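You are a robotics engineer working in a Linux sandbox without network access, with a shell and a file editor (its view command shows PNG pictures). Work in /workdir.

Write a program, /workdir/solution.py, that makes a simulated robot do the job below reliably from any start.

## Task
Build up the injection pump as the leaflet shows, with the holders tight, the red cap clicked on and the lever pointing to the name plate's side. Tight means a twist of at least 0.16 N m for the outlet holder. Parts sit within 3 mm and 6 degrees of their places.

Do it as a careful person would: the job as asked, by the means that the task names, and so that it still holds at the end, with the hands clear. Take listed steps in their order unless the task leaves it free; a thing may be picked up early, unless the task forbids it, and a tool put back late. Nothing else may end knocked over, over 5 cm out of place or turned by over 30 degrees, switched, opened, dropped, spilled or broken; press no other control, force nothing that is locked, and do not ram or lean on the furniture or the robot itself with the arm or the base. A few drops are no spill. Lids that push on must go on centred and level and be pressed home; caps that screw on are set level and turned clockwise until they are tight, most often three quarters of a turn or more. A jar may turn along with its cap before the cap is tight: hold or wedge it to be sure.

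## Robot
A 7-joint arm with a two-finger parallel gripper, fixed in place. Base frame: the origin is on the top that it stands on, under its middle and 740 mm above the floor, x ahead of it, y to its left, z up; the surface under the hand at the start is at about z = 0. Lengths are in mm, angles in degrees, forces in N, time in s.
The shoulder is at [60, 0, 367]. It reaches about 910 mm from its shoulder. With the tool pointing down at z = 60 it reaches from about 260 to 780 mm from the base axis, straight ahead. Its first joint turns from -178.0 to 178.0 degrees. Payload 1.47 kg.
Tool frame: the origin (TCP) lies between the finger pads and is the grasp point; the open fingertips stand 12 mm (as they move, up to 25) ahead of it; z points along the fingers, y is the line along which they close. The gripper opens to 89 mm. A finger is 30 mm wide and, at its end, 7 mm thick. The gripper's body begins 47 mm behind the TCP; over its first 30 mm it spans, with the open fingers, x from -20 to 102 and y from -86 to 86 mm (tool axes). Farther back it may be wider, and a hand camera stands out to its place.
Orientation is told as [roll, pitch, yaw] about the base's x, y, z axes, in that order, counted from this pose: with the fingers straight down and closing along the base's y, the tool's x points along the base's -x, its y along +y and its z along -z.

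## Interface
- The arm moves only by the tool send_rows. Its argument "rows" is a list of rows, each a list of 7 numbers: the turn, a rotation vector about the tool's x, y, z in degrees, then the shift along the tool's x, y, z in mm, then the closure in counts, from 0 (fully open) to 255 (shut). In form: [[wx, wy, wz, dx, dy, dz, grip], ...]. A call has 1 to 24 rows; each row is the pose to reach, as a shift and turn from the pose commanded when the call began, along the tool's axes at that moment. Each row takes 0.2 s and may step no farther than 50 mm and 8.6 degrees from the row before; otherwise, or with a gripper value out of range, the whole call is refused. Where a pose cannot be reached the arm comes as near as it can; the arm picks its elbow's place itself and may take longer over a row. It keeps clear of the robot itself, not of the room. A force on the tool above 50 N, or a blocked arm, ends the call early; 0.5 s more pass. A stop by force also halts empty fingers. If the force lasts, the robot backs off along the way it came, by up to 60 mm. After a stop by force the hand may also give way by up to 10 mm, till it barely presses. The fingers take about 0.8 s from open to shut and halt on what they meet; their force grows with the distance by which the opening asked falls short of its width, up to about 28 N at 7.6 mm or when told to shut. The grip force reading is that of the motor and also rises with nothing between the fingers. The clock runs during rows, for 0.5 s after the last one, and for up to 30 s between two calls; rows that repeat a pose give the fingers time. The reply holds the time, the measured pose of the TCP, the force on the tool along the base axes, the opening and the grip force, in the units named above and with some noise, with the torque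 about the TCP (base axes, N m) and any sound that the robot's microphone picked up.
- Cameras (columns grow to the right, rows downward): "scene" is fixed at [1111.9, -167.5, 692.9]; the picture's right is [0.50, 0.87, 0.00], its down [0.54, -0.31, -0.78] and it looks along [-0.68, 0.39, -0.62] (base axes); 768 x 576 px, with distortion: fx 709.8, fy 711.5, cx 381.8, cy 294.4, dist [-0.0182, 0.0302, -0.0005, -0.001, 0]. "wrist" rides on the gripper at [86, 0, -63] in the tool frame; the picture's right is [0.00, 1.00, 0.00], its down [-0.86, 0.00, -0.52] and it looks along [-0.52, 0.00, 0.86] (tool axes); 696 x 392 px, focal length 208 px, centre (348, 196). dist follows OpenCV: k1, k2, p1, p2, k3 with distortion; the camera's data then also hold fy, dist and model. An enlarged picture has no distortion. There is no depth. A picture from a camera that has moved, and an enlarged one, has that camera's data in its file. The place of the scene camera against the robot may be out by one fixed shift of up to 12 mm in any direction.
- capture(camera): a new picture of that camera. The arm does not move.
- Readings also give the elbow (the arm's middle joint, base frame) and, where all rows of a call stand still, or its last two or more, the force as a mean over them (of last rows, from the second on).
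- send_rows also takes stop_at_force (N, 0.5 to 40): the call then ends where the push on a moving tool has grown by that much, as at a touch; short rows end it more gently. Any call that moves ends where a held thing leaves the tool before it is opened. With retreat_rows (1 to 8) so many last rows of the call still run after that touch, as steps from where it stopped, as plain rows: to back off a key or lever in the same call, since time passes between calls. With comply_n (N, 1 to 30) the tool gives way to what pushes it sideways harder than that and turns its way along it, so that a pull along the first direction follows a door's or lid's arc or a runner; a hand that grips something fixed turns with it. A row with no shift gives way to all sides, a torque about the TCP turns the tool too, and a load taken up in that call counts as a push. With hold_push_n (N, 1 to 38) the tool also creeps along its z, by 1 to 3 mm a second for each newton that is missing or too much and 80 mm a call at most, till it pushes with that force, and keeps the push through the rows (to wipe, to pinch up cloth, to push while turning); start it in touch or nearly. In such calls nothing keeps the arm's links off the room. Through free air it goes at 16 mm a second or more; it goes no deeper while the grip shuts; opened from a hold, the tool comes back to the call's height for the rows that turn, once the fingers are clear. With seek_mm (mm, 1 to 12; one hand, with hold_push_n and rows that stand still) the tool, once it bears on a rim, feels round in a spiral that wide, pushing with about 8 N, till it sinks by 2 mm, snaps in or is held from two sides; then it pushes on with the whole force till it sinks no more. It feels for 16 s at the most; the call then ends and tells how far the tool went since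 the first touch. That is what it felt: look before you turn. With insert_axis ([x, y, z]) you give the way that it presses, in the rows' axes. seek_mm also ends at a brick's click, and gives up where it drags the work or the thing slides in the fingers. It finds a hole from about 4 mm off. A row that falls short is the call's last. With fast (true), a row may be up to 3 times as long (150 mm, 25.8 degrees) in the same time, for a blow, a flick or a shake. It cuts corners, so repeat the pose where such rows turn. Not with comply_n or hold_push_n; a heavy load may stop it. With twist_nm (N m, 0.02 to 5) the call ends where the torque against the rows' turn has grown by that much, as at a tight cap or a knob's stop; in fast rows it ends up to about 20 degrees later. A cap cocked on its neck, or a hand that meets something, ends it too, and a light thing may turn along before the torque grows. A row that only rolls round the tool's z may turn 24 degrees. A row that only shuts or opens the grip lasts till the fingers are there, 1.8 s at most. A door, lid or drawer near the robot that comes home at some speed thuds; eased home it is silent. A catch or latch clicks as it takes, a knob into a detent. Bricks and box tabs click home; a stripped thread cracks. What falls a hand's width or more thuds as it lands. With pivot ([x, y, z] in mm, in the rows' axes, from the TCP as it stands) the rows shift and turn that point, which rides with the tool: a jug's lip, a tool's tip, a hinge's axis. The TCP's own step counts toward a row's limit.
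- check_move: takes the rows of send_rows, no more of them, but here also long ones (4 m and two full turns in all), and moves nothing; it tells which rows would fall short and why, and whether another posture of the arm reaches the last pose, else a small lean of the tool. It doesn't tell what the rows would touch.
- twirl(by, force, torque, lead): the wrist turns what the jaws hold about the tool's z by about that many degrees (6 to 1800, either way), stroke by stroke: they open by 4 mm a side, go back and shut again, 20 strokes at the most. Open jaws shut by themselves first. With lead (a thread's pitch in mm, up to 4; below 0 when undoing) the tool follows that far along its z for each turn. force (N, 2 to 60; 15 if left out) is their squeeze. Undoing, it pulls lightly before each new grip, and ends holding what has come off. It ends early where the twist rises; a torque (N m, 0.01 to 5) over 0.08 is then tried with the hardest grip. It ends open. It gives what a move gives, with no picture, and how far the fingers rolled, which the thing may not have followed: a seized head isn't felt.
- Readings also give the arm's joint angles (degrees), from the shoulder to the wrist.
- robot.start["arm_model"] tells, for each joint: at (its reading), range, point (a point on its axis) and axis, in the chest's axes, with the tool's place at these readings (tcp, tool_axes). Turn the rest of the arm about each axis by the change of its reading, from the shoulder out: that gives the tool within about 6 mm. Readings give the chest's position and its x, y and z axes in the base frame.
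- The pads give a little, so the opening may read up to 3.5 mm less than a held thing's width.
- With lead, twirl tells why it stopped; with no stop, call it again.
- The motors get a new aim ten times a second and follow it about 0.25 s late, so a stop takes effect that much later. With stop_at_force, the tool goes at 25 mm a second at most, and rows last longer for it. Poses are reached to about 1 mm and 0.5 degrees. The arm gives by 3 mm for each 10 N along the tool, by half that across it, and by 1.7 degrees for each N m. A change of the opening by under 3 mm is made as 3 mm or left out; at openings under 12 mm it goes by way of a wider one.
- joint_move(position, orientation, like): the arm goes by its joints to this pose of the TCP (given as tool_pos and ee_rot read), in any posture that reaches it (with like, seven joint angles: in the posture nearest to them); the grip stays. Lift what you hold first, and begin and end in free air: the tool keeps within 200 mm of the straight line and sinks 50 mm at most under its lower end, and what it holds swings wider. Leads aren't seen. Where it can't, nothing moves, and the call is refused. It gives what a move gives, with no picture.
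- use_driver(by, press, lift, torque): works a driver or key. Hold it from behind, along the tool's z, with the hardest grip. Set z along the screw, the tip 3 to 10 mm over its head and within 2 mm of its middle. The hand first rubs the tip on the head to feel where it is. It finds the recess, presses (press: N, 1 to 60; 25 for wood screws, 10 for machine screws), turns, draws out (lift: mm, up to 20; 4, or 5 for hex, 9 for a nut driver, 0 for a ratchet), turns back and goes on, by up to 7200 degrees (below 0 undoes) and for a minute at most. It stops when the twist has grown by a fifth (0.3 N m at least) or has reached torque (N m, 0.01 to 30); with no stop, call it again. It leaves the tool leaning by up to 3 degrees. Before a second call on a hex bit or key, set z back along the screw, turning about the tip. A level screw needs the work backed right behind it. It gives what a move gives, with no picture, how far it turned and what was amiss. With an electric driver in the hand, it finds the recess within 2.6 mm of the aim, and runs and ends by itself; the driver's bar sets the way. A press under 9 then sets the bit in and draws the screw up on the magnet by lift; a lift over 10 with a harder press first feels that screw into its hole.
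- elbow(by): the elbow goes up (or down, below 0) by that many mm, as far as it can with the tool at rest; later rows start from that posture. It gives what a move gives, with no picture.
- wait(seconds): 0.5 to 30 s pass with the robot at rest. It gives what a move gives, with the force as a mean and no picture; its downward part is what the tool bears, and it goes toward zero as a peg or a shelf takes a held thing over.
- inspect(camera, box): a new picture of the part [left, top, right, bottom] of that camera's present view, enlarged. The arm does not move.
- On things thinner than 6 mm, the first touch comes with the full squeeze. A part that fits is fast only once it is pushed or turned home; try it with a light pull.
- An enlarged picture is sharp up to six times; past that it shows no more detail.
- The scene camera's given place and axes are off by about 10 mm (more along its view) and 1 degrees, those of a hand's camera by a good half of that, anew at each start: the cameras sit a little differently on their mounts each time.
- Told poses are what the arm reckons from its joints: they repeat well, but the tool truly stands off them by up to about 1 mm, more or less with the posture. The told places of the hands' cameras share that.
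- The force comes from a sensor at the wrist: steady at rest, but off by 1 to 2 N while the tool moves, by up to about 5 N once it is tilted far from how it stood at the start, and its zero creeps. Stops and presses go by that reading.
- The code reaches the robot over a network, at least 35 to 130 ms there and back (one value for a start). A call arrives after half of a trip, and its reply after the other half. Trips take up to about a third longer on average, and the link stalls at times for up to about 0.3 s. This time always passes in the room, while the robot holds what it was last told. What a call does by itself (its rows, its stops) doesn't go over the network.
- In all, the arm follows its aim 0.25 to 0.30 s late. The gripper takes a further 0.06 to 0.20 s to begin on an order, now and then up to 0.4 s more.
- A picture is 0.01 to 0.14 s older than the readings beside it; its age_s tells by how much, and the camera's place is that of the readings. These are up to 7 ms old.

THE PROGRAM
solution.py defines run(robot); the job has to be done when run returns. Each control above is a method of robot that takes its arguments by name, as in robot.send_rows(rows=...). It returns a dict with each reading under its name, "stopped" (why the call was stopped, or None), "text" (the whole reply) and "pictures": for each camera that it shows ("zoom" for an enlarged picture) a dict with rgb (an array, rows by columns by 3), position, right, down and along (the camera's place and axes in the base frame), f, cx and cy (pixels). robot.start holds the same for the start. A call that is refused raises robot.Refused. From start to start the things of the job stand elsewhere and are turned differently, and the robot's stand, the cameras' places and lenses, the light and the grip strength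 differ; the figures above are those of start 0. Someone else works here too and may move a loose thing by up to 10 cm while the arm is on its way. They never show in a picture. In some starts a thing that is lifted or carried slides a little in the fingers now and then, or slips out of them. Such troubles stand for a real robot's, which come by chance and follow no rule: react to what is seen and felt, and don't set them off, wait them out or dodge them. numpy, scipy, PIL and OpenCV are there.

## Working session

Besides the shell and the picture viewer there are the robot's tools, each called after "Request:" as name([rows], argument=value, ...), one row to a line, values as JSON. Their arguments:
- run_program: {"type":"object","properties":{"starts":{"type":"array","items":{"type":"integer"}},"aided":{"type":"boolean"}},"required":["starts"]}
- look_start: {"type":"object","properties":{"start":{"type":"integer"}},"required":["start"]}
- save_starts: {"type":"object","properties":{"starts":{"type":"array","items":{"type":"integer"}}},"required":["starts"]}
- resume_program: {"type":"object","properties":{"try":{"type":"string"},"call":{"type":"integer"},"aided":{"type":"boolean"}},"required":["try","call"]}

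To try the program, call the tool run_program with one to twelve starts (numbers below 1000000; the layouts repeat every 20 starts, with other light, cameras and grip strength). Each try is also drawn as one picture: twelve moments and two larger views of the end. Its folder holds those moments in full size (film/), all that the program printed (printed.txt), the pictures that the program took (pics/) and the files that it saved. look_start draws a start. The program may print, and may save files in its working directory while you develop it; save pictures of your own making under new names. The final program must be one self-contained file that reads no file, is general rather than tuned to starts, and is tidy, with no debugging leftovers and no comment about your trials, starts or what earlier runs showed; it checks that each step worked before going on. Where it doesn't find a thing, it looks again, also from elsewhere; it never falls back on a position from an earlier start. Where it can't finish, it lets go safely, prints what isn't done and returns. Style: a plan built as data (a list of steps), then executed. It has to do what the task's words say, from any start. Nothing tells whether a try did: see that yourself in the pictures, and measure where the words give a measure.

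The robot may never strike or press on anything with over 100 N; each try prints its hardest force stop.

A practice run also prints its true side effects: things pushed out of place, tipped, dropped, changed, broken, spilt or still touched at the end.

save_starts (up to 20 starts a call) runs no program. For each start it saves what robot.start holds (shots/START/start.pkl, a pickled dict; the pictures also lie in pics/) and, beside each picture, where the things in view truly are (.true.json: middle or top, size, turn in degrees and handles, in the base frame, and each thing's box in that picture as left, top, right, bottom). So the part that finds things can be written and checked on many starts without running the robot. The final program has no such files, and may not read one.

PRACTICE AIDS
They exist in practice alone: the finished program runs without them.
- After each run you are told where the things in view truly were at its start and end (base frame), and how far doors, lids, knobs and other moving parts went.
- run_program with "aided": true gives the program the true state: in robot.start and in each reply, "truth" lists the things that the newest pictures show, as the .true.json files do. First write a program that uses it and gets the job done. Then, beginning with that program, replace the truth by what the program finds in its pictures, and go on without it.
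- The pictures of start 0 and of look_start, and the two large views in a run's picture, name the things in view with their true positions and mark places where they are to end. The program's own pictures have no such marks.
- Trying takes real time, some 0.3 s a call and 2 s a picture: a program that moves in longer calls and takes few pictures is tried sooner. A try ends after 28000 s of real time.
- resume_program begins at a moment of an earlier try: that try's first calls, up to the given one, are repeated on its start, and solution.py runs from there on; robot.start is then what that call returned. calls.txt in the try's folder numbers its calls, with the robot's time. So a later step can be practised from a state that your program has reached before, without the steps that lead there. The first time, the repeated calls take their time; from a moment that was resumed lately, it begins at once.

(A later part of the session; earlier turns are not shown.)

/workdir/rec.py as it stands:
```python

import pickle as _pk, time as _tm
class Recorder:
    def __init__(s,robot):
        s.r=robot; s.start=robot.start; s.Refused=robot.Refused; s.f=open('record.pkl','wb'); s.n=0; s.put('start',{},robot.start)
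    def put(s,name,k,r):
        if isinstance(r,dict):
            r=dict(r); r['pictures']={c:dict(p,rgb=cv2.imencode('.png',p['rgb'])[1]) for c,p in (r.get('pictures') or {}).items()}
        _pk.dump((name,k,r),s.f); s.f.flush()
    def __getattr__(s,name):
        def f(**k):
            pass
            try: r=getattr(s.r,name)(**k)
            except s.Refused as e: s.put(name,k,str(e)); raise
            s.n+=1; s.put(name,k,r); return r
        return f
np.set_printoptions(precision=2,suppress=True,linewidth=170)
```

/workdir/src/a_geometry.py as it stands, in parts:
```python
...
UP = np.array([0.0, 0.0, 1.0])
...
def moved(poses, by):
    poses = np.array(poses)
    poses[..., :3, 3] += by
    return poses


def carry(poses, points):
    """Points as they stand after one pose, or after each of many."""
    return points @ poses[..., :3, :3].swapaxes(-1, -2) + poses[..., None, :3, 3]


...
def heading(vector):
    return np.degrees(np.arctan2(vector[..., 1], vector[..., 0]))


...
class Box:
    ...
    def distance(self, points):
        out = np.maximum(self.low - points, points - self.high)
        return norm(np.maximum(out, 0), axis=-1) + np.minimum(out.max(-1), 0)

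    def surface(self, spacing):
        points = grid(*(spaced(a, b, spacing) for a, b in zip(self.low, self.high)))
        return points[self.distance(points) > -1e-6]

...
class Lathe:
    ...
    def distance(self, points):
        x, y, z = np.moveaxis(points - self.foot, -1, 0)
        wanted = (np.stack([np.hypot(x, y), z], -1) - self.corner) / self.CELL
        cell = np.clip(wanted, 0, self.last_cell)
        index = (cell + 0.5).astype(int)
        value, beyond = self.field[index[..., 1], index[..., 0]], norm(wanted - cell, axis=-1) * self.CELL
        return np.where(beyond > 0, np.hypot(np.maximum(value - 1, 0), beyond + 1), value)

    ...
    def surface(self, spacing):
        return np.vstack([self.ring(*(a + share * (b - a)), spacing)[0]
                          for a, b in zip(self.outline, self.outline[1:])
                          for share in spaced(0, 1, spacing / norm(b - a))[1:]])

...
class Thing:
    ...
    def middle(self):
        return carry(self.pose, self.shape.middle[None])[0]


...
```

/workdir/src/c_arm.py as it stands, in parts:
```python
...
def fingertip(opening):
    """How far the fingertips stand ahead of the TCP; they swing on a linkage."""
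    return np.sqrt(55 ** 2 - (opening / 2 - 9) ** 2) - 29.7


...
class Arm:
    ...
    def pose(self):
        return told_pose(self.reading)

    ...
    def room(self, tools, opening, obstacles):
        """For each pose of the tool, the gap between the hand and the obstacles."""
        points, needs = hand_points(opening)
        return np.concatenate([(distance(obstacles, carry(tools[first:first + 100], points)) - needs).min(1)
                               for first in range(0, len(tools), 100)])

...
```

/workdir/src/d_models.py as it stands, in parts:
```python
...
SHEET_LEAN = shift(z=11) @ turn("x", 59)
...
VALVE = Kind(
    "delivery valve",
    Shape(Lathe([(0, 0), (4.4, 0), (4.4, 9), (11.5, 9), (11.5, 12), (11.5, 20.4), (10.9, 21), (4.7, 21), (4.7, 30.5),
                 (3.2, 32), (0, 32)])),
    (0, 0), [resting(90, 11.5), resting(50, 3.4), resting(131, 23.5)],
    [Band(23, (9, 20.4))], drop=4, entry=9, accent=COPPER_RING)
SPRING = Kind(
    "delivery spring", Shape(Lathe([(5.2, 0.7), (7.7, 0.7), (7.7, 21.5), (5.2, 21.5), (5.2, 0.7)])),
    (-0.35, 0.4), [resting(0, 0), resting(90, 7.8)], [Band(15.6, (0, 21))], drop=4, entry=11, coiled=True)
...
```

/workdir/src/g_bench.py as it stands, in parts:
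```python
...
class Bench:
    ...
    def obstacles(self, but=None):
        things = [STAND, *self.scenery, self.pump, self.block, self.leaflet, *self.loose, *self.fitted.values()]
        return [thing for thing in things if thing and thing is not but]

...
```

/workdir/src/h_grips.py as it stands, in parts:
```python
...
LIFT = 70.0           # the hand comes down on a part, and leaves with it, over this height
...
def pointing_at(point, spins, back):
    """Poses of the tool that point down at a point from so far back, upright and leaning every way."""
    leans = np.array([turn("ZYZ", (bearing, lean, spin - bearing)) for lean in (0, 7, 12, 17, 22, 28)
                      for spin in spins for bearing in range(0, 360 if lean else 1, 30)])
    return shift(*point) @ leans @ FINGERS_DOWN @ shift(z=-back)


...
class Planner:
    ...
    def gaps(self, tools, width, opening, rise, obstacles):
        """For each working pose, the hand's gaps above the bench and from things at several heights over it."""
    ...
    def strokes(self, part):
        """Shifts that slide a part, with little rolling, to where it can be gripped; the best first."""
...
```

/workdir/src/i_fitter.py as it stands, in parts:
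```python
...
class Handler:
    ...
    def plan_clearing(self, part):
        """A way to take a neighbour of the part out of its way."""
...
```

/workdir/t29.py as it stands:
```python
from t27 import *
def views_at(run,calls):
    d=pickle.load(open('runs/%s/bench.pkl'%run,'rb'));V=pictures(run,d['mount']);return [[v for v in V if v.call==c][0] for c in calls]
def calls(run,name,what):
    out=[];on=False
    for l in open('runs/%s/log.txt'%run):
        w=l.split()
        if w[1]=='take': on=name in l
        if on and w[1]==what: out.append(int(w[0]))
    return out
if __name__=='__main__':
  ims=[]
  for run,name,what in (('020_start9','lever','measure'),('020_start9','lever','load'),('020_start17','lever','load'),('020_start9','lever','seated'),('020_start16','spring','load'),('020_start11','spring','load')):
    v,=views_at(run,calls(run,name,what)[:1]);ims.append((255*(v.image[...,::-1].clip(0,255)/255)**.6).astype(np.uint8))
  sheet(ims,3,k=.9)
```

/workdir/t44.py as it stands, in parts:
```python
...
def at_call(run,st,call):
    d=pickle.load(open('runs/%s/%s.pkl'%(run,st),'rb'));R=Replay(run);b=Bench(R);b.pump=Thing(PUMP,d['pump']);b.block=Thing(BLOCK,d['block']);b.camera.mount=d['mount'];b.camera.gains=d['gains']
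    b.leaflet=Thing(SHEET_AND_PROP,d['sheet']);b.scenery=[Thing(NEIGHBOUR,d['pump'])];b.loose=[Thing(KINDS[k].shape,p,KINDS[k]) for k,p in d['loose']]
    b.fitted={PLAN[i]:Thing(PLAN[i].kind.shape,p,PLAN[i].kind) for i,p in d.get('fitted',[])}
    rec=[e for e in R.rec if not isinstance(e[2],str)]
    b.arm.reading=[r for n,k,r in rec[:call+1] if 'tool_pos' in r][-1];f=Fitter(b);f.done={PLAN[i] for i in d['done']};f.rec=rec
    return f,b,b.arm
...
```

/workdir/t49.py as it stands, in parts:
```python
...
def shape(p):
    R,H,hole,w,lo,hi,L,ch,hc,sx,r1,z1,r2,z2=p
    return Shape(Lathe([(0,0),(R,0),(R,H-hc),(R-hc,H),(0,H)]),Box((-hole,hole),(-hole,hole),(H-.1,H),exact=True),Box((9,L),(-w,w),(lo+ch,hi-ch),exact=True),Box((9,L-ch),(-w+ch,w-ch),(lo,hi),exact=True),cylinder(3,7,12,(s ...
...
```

```bash
cd /workdir; for s in 400 402; do echo "--- $s"; grep -vE " pump |seated|load|lower|bring|leaflet| block " runs/040_start$s/log.txt | awk '/DROP delivery/{p=1} p' | cut -c1-150 | head -42; done
```

```text
--- 400
 470 DROP delivery valve [323. 340. 184.]
 472 TROUBLE test drop
 553 examine dipstick [751. 392.   8.] 94 -> ('dipstick', '94', array([ 0.5, -0.3, -0. ]))
 556 examine outlet holder [517. 408.  16.] 96 -> ('outlet holder', '97', array([0.5, 0.6, 0. ]))
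 559 examine outlet holder [405.  43.  16.] 97 -> ('outlet holder', '96', array([ 0.4, -0.6, -0.1]))
 562 examine red cap [444. 427.   9.] 0 -> ('red cap', '0', array([-0.6, -0.1, -0.1]))
 565 examine delivery valve [173. 452.  13.] 131 -> ('delivery valve', '131', array([ 1.3,  0.5, -0. ]))
 569 examine lever [193. 122.   8.] 0 -> ('lever', '0', array([-0.3,  0.1,  0.1]))
 572 examine outlet holder [311. 202.  16.] 96 -> ('outlet holder', '96', array([ 0.6, -0.4, -0.2]))
 572 == delivery valve 1 t=984
 572 take delivery valve [640. 324.  53.] direct cost 4.0 tilt 0/0 w23
 576 measure 0.90 [-0.54  0.63 -0.13  0.02  0.13  0.  ]
 582 grip 23 22.8 [-0.11  0.44 -0.18 -0.08 -0.02  0.08]
 597 == delivery valve 2 t=1029
 597 take delivery valve [690. 324.  53.] direct cost 4.1 tilt 0/0 w23
 601 measure 0.86 [-0.5   0.04 -0.02 -0.08  0.02 -2.  ]
 608 grip 23 22.8 [-0.47  0.72 -0.5  -0.12  0.02  0.28]
 610 DROP delivery valve [628. 362. 166.]
 612 TROUBLE test drop
 623 examine delivery valve [635. 366.  60.] 50 -> ('delivery valve', '50', array([-8.7,  0.2,  0. ]))
 623 == delivery valve 2 t=1071
 623 take delivery valve [626. 366.  60.] direct cost 4.5 tilt 35/15 w23
 627 measure 0.19 [ 1.78 -0.08  1.97 -2.87 -0.01  2.42]
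 636 examine delivery valve [635. 365.  60.] 50 -> ('delivery valve', '50', array([-8.8,  0.6, -0. ]))
 636 take delivery valve [626. 366.  60.] direct cost 4.5 tilt 35/15 w23
 640 measure 0.20 [ 1.68  0.03  1.96 -1.61 -0.03  1.34]
 649 examine delivery valve [635. 366.  60.] 50 -> ('delivery valve', '50', array([-9. ,  0.2, -0. ]))
 649 take delivery valve [626. 366.  60.] direct cost 4.5 tilt 35/15 w23
 653 measure 0.23 [ 1.58  0.49  1.91 -0.53 -0.08  0.53]
 662 examine delivery valve [635. 366.  60.] 50 -> ('delivery valve', '50', array([-8.7,  0.7, -0. ]))
 662 take delivery valve [626. 366.  60.] direct cost 4.5 tilt 35/15 w23
 666 measure 0.21 [ 1.71 -0.42  2.02 -3.67 -0.04  3.03]
 675 examine delivery valve [636. 365.  60.] 50 -> ('delivery valve', '50', array([-9.3,  0.8, -0. ]))
 675 take delivery valve [626. 366.  60.] direct cost 4.5 tilt 35/15 w23
 679 measure 0.21 [ 1.67  0.52  1.92  0.25 -0.06 -0.19]
 688 examine delivery valve [635. 365.  60.] 50 -> ('delivery valve', '50', array([-8.5,  0.4,  0. ]))
 688 take delivery valve [627. 366.  60.] direct cost 4.5 tilt 35/15 w23
 692 measure 0.16 [ 1.7  -0.6   1.97 -3.32 -0.04  2.76]
 701 examine delivery valve [635. 365.  60.] 50 -> ('delivery valve', '50', array([-9.1,  0.7, -0. ]))
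 701 take delivery valve [626. 366.  60.] direct cost 4.5 tilt 35/15 w23
 705 measure 0.19 [ 1.66  0.16  1.84 -1.2   0.01  1.03]
 714 examine delivery valve [633. 367.  60.] 50 -> ('delivery valve', '50', array([-6.7, -0.8,  0. ]))
--- 402
 551 DROP delivery valve [618. 338. 163.]
 553 TROUBLE test drop
 564 examine delivery valve [618. 343.  60.] 50 -> ('delivery valve', '50', array([  0.7, -12.1,  -0.1]))
 564 == delivery valve 2 t=984
 564 take delivery valve [619. 331.  60.] direct cost 4.5 tilt 35/15 w23
 568 measure 0.34 [ 1.4  -0.07  1.66  3.65  0.01 -3.  ]
 620 examine dipstick [763. 271.   8.] 93 -> ('dipstick', '94', array([-0.2, -0.1, -0. ]))
 623 examine outlet holder [725. 113.  16.] 96 -> ('outlet holder', '97', array([-0.3,  0.4, -0. ]))
 626 examine outlet holder [508. 140.  16.] 96 -> ('outlet holder', '97', array([-0.3,  0.3, -0.1]))
 629 examine red cap [552. 228.   9.] 0 -> ('red cap', '0', array([-0.1,  0.8, -0. ]))
 632 examine outlet holder [448. 130.  16.] 96 -> ('outlet holder', '96', array([ 0.5,  0.3, -0. ]))
 635 examine lever [337. 208.   8.] 0 -> ('lever', '0', array([-0.4,  0.1, -0. ]))
 643 examine delivery valve [612. 340.  59.] 131 -> ('delivery valve', '50', array([3.9, 2.2, 0.7]))
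 643 take delivery valve [615. 342.  60.] direct cost 4.4 tilt 35/15 w23
 647 measure 0.23 [ 2.02  0.73  2.37 -0.43  0.08  0.46]
 656 examine delivery valve [611. 339.  59.] 131 -> ('delivery valve', '50', array([4.1, 2.9, 0.7]))
 656 take delivery valve [616. 342.  60.] direct cost 4.4 tilt 35/15 w23
 660 measure 0.25 [ 1.54  1.84  1.87  2.08 -0.03 -1.71]
 669 examine delivery valve [613. 340.  60.] 50 -> ('delivery valve', '50', array([ 1. ,  1.6, -0. ]))
 669 take delivery valve [614. 341.  60.] direct cost 4.5 tilt 35/15 w23
 673 measure 0.27 [ 1.88  2.15  2.29  3.08 -0.08 -2.58]
 682 examine delivery valve [611. 339.  59.] 131 -> ('delivery valve', '50', array([4.2, 2.5, 0.7]))
 682 take delivery valve [615. 341.  60.] direct cost 4.5 tilt 35/15 w23
 686 measure 0.22 [ 1.64  1.64  2.05  3.09 -0.01 -2.59]
 695 examine delivery valve [611. 339.  59.] 131 -> ('delivery valve', '50', array([3.3, 2.6, 0.7]))
 695 take delivery valve [615. 342.  60.] direct cost 4.5 tilt 35/15 w23
 699 measure 0.26 [ 1.83  2.04  2.48  3.42 -0.11 -2.84]
 708 examine delivery valve [612. 341.  59.] 131 -> ('delivery valve', '50', array([2.5, 1.4, 0.7]))
 708 take delivery valve [614. 342.  60.] direct cost 4.5 tilt 35/15 w23
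 712 measure 0.22 [ 2.4   0.99  2.75  0.86  0.   -0.78]
 721 examine delivery valve [612. 341.  59.] 131 -> ('delivery valve', '50', array([2.8, 0.8, 0.7]))
 721 take delivery valve [615. 341.  60.] direct cost 4.5 tilt 35/15 w23
 725 measure 0.26 [ 1.95  2.39  2.27  3.06 -0.03 -2.56]
 734 examine delivery valve [611. 339.  59.] 131 -> ('delivery valve', '50', array([3.2, 2.3, 0.7]))
 734 take delivery valve [615. 342.  60.] direct cost 4.5 tilt 35/15 w23
 738 measure 0.22 [ 1.97  2.14  2.34  3.11 -0.02 -2.61]
 747 examine delivery valve [612. 340.  59.] 131 -> ('delivery valve', '50', array([2.9, 1.7, 0.7]))
 747 take delivery valve [615. 342.  60.] direct cost 4.4 tilt 35/15 w23
 751 measure 0.24 [ 2.01  2.87  2.41  3.53  0.09 -2.92]
 760 examine delivery valve [612. 339.  59.] 131 -> ('delivery valve', '50', array([3.4, 2.3, 0.7]))
 760 TROUBLE the delivery valve could not be taken
 763 == delivery valve 2 t=1407
```

```bash
cd /workdir; cat t43.py; python t43.py 040_start400 623 627 565; cp my/a.png my/a1.png; python t43.py 040_start402 564 568 643; python - <<'E'
import cv2,numpy as np
a,b=cv2.imread('/workdir/my/a1.png'),cv2.imread('/workdir/my/a.png');cv2.imwrite('/workdir/my/a.png',np.vstack([a,b]))
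E
```

```text
from t29 import *
def show(items,cols,k=1):
    ims=[];C={}
    for run,c in items:
        if run not in C: C[run]=pictures(run)
        v=[v for v in C[run] if v.call==c][0];im=(255*(v.image[...,::-1].clip(0,255)/255)**.7).astype(np.uint8).copy()
        cv2.putText(im,'%s %d'%(run[4:],c),(5,20),0,.6,(0,255,255),2);ims.append(im)
    sheet(ims,cols,k=k)
if __name__=='__main__':
    a=sys.argv[1:];items=[]
    for w in a:
        if '_' in w: run=w
        else: items.append((run,int(w)))
    show(items,3 if len(items)>4 else 2,k=.66 if len(items)>4 else .9)
```

View /workdir/my/a.png

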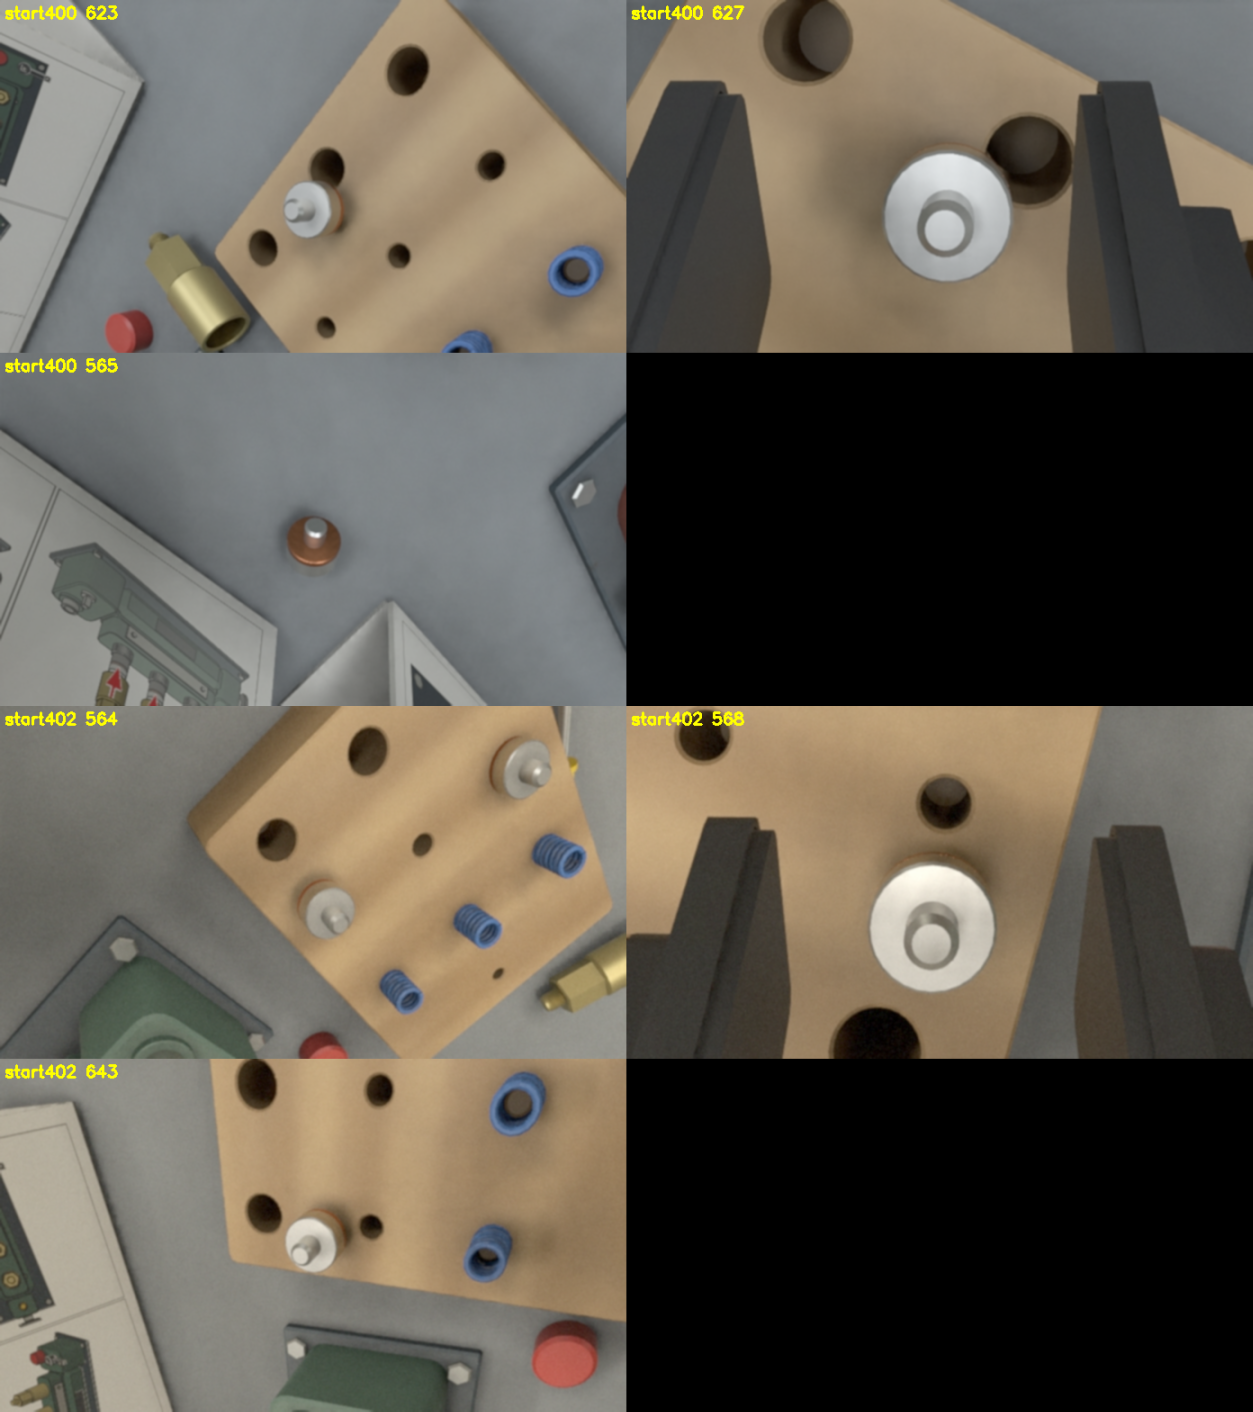

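```bash
cd /workdir; for s in 403 405; do echo "--- $s"; grep -vE " pump |seated|load|lower|bring|leaflet| block |measure|grip " runs/040_start$s/log.txt | awk '/DROP delivery (spring|valve)/{p=1} p' | grep -E "DROP|valve|spring|drag|RELAY|mark" | cut -c1-130 | tail -22 | head -14; done; echo --- 401; grep -vE " pump |seated|load|lower|bring|leaflet| block " runs/040_start401/log.txt | awk '/DROP delivery/{p=1} p' | cut -c1-130 | grep -E "DROP|valve|drag|RELAY|mark|TROU|measure 0.[0-4]" | head -50
```

```text
--- 403
 495 examine delivery valve [  45. -341.   11.] 90 -> ('delivery valve', '90', array([-0. ,  1.6,  0.1]))
 495 take delivery valve [  45. -339.   11.] direct cost 6.8 tilt 45/45 w23
 521 == delivery spring 1 t=1084
 521 take delivery spring [ 245. -616.   57.] direct cost 2.9 tilt 0/0 w16
 530 DROP delivery spring [ 328. -451.  195.]
 570 examine delivery spring [ 448. -410.    8.] 90 -> ('delivery spring', '90', array([ 0.4, -0.6, -0.1]))
 570 == delivery spring 1 t=1142
 570 take delivery spring [ 245. -666.   57.] direct cost 3.0 tilt 0/0 w16
 592 == delivery spring 2 t=1179
 592 take delivery spring [ 246. -716.   57.] direct cost 3.6 tilt 15/15 w16
 615 == delivery spring 3 t=1220
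 615 TROUBLE the delivery spring cannot be gripped where it is
 649 == delivery spring 3 t=1279
 649 TROUBLE the delivery spring cannot be gripped where it is
--- 405
 217 DROP delivery valve [452. 294. 186.]
 257 examine delivery valve [447. 362.  14.] 50 -> ('delivery valve', '50', array([ 0.1,  0.3, -0. ]))
 260 == delivery valve 2 t=429
 260 take delivery valve [740. 279.  53.] direct cost 4.9 tilt 15/15 w23
 283 == delivery valve 3 t=471
 283 TROUBLE the delivery valve cannot be gripped where it is
 316 == delivery valve 3 t=525
 316 TROUBLE the delivery valve cannot be gripped where it is
 349 == delivery valve 3 t=577
 349 TROUBLE the delivery valve cannot be gripped where it is
 352 == delivery valve 3 t=609
 352 TROUBLE the delivery valve cannot be gripped where it is
 355 == delivery valve 3 t=642
 355 TROUBLE the delivery valve cannot be gripped where it is
--- 401
 220 DROP delivery valve [507. 340. 178.]
 222 TROUBLE test drop
 260 examine delivery valve [512. 291.  13.] 131 -> ('delivery valve', '131', array([-0.5,  3.1,  0. ]))
 260 == delivery valve 2 t=488
 260 take delivery valve [703. 282.  53.] direct cost 4.0 tilt 0/0 w23
 286 == delivery valve 3 t=533
 286 take red cap [506. 406.   9.] RELAY cost 3.1 tilt 0/0 w29
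 314 drag 6 [  7. -70.   0.] [518.24 284.17  46.23] [-0.19  0.32 -0.93]
 326 dragged [  6.76 -69.57  -3.33] [-0.5, 0.2, 0.2] None
 338 mark [515. 291.  10.] None
 388 examine delivery valve [513. 290.  13.] 131 -> ('delivery valve', '131', array([ 0.1, -0.3,  0.1]))
 403 take pumping element [488. 275.  26.] RELAY cost 2.8 tilt 0/0 w23
 407 measure 0.11 [-2.07 -3.61 -0.01 -0.17  0.01 -4.  ]
 410 drag 6 [ 25. -31.   0.] [521.69 296.26  47.25] [-0.25 -0.15 -0.96]
 420 dragged [ 25.21 -28.66  -2.25] [-1.4, 1.6, 6.1] None
 429 examine delivery valve [538. 261.  13.] 131 -> ('delivery valve', '131', array([ 0.7,  0.6, -0. ]))
 429 take delivery valve [539. 262.  13.] RELAY cost 5.9 tilt 29/105 w23
 433 measure 0.42 [-0.98 -2.03  1.3  -4.97  0.03 -4.09]
 439 examine delivery valve [538. 261.  13.] 131 -> ('delivery valve', '131', array([ 0.6, -0.1,  0. ]))
 439 take delivery valve [539. 261.  13.] RELAY cost 5.9 tilt 29/105 w23
 443 measure 0.43 [ 0.2  -0.45  0.19 -1.54 -0.04 -1.33]
 449 examine delivery valve [538. 260.  13.] 131 -> ('delivery valve', '131', array([0.2, 0.2, 0. ]))
 449 take delivery valve [539. 261.  13.] RELAY cost 5.9 tilt 29/105 w23
 453 measure 0.45 [-0.07 -0.35  0.22 -1.74  0.36 -1.63]
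 453 take delivery valve [539. 260.  13.] RELAY cost 6.3 tilt 29/105 w23
 457 measure 0.42 [-0.08  0.02  0.1   0.32  0.06  0.25]
 463 examine delivery valve [538. 260.  13.] 131 -> ('delivery valve', '131', array([0.8, 0.6, 0. ]))
 463 take delivery valve [539. 261.  13.] RELAY cost 6.0 tilt 29/105 w23
 467 measure 0.46 [-0.17 -0.43  0.61 -1.44  0.05 -1.25]
 467 take delivery valve [539. 261.  13.] RELAY cost 6.3 tilt 29/105 w23
 471 measure 0.42 [ 0.18  0.07  0.08  0.18 -0.11  0.14]
 477 examine delivery valve [538. 260.  13.] 131 -> ('delivery valve', '131', array([0.7, 0.6, 0. ]))
 477 TROUBLE the delivery valve could not be taken
 480 == delivery valve 3 t=1111
 480 take delivery valve [539. 261.  13.] RELAY cost 6.3 tilt 29/105 w23
 484 measure 0.44 [ 0.22 -0.5   0.16 -1.32  0.08 -1.16]
 490 examine delivery valve [539. 260.  13.] 131 -> ('delivery valve', '131', array([0.1, 0.4, 0. ]))
 490 take delivery valve [539. 261.  13.] RELAY cost 6.0 tilt 29/105 w23
 494 measure 0.40 [-0.5  -0.66  0.47 -1.57  0.32 -1.36]
 500 examine delivery valve [538. 260.  13.] 131 -> ('delivery valve', '131', array([ 0.6, -0.1,  0. ]))
 500 take delivery valve [539. 260.  13.] RELAY cost 5.9 tilt 29/105 w23
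 504 measure 0.37 [-0.01 -0.54  0.16 -1.55 -0.12 -1.33]
 510 examine delivery valve [538. 261.  13.] 131 -> ('delivery valve', '131', array([0.5, 0. , 0. ]))
 510 take delivery valve [539. 261.  13.] RELAY cost 5.9 tilt 29/105 w23
 514 measure 0.43 [-0.26 -0.43  0.5  -1.58  0.07 -1.36]
 523 mark [538. 263.  10.] ('delivery valve', array([539., 261.,  13.]))
 523 take delivery valve [539. 261.  13.] RELAY cost 5.5 tilt 29/105 w23
 527 measure 0.43 [-0.04 -1.19  0.35 -4.28 -0.08 -3.57]
 533 examine delivery valve [539. 261.  13.] 131 -> ('delivery valve', '131', array([ 0.5, -0.2,  0. ]))
 533 take delivery valve [539. 260.  13.] RELAY cost 6.0 tilt 29/105 w23
```

```bash
cd /workdir; python t43.py 040_start401 429 433 040_start403 570 040_start405 257; cat > t74.py <<'E'
from t44 import *
import sys
for run,st,c,kind in (('040_start403','state615',615,SPRING),('040_start405','state283',283,VALVE)):
    f,b,a=at_call(run,st,c);P=f.planner
    part=[p for p in b.loose if p.kind is kind][0];body=carry(part.pose,part.shape.surface())
    print(run,part.middle,part.pose[:3,2],'pump frame',carry(inv(b.pump.pose),part.middle[None]),(inv(b.pump.pose)@part.pose)[:3,2],'leaflet frame',carry(inv(b.leaflet.pose@inv(SHEET_LEAN)),part.middle[None]))
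    print('  gaps',[(getattr(o.kind,'name','fixed'),round(float(distance([o],body,100).min()))) for o in b.obstacles(but=part) if distance([o],body,100).min()<80])
    t0=time.time();st=P.strokes(part);print('  strokes',len(st),np.array(st[:4]).round().tolist(),time.time()-t0)
    axis, band = part.pose[:3, 2], part.kind.bands[0]
    core, opening = part.pose[:3] @ (0, 0, np.mean(band.span), 1), round(0.55 * band.width)
    tools = pointing_at(core, heading(axis) + np.array([0, 180]), fingertip(opening) + 0.42 * band.width)
    g=P.gaps(tools,opening,opening,LIFT,b.obstacles(but=part));print('  drag tools',len(tools),(g.min(0)>1.2).sum(),(g[0]>1.2).sum(),(a.room(moved(tools,-4*UP),opening,b.obstacles(but=part))>1.5).sum())
    print('  clearing',f.plan_clearing(part) is not None)
E
OMP_NUM_THREADS=1 python t74.py
```

```text
040_start403 [ 448.53 -411.05    7.72] [-0.98 -0.19 -0.  ] pump frame [[ 72.45 122.93   7.73]] [ 0.19 -0.98 -0.  ] leaflet frame [[-66.07 -14.94   7.73]]
  gaps [('fixed', 54), ('fixed', 1)]
  strokes 23 [[-36.0, -18.0, 0.0], [-20.0, -4.0, 0.0], [-30.0, -26.0, 0.0], [-22.0, -33.0, 0.0]] 2.319007158279419
  drag tools 122 2 122 0
  clearing False
040_start405 [447.25 362.63  13.65] [0.73 0.24 0.64] pump frame [[56.07 87.89 13.45]] [0.73 0.24 0.64] leaflet frame [[-67.1  -38.88  13.47]]
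  gaps [('fixed', 18), ('fixed', 24), ('outlet holder', 0)]
  strokes 3 [[-210.0, -11.0, 0.0], [-160.0, -9.0, 0.0], [108.0, -23.0, 0.0]] 2.774827003479004
  drag tools 122 0 122 0
  clearing False
```

View /workdir/my/a.png

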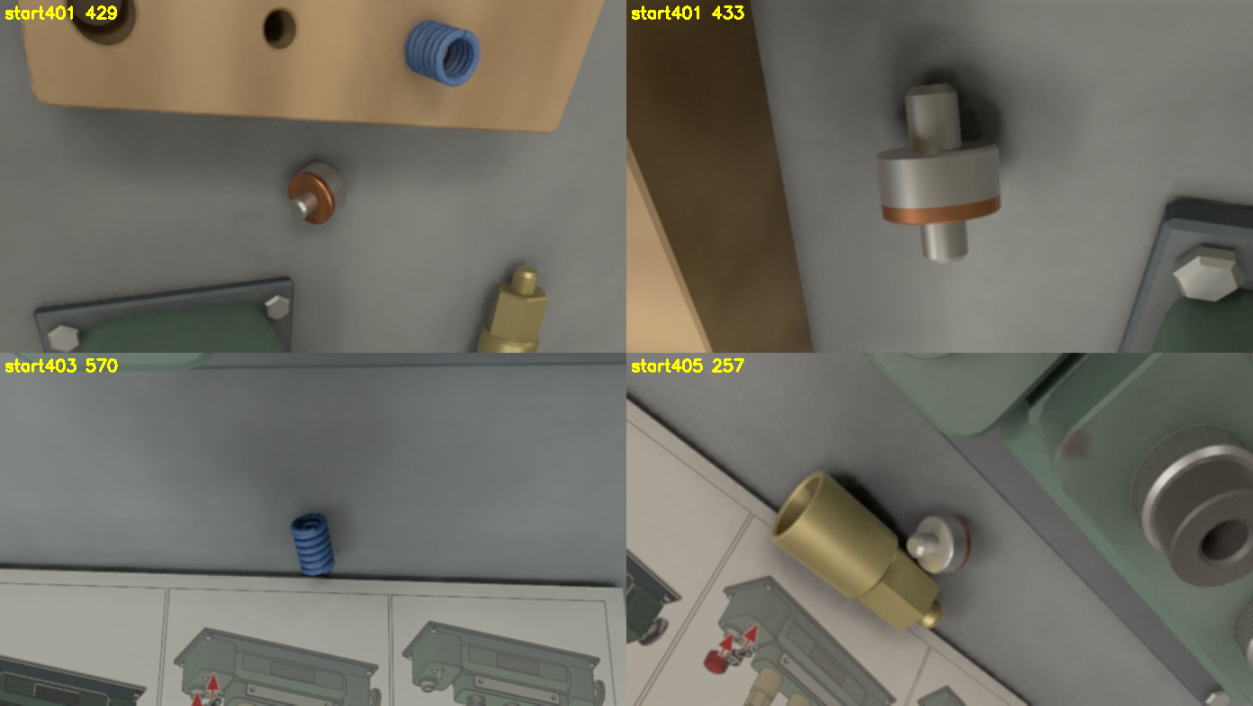

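```bash
cd /workdir && ls && wc -l src/*.py && cat build.sh
```

```text
base.py
body.py
body2.py
body3.py
body4.py
build.sh
dbg.py
dev.py
e1.py
ed.py
exp.py
exp2.py
exp_drop.py
exp_head.py
meas.py
mkset.py
mock.py
mont.py
my
pics
rd.py
rec.py
res.py
rev.py
runs
shots
solution.py
src
src_ok028
start0
t1.py
t10.py
t11.py
t12.py
t13.py
t14.py
t15.py
t16.py
t17.py
t18.py
t19.py
t2.py
t20.py
t21.py
t22.py
t23.py
t24.py
t25.py
t26.py
t27.py
t28.py
t29.py
t3.py
t30.py
t31.py
t32.py
t33.py
t34.py
t35.py
t36.py
t37.py
t38.py
t39.py
t4.py
t40.py
t41.py
t42.py
t43.py
t44.py
t45.py
t46.py
t47.py
t48.py
t49.py
t5.py
t50.py
t51.py
t52.py
t53.py
t54.py
t55.py
t56.py
t57.py
t58.py
t59.py
t6.py
t60.py
t61.py
t62.py
t63.py
t64.py
t65.py
t66.py
t67.py
t68.py
t69.py
t7.py
t70.py
t71.py
t72.py
t73.py
t74.py
t8.py
t9.py
   257 src/a_geometry.py
   216 src/b_vision.py
   305 src/c_arm.py
   126 src/d_models.py
    98 src/e_camera.py
    20 src/f_plan.py
   358 src/g_bench.py
   216 src/h_grips.py
   414 src/i_fitter.py
  2010 total
cd /workdir; cat src/[a-y]_*.py dbg.py rec.py ${1:-exp.py} > solution.py; python -c "import solution"
```

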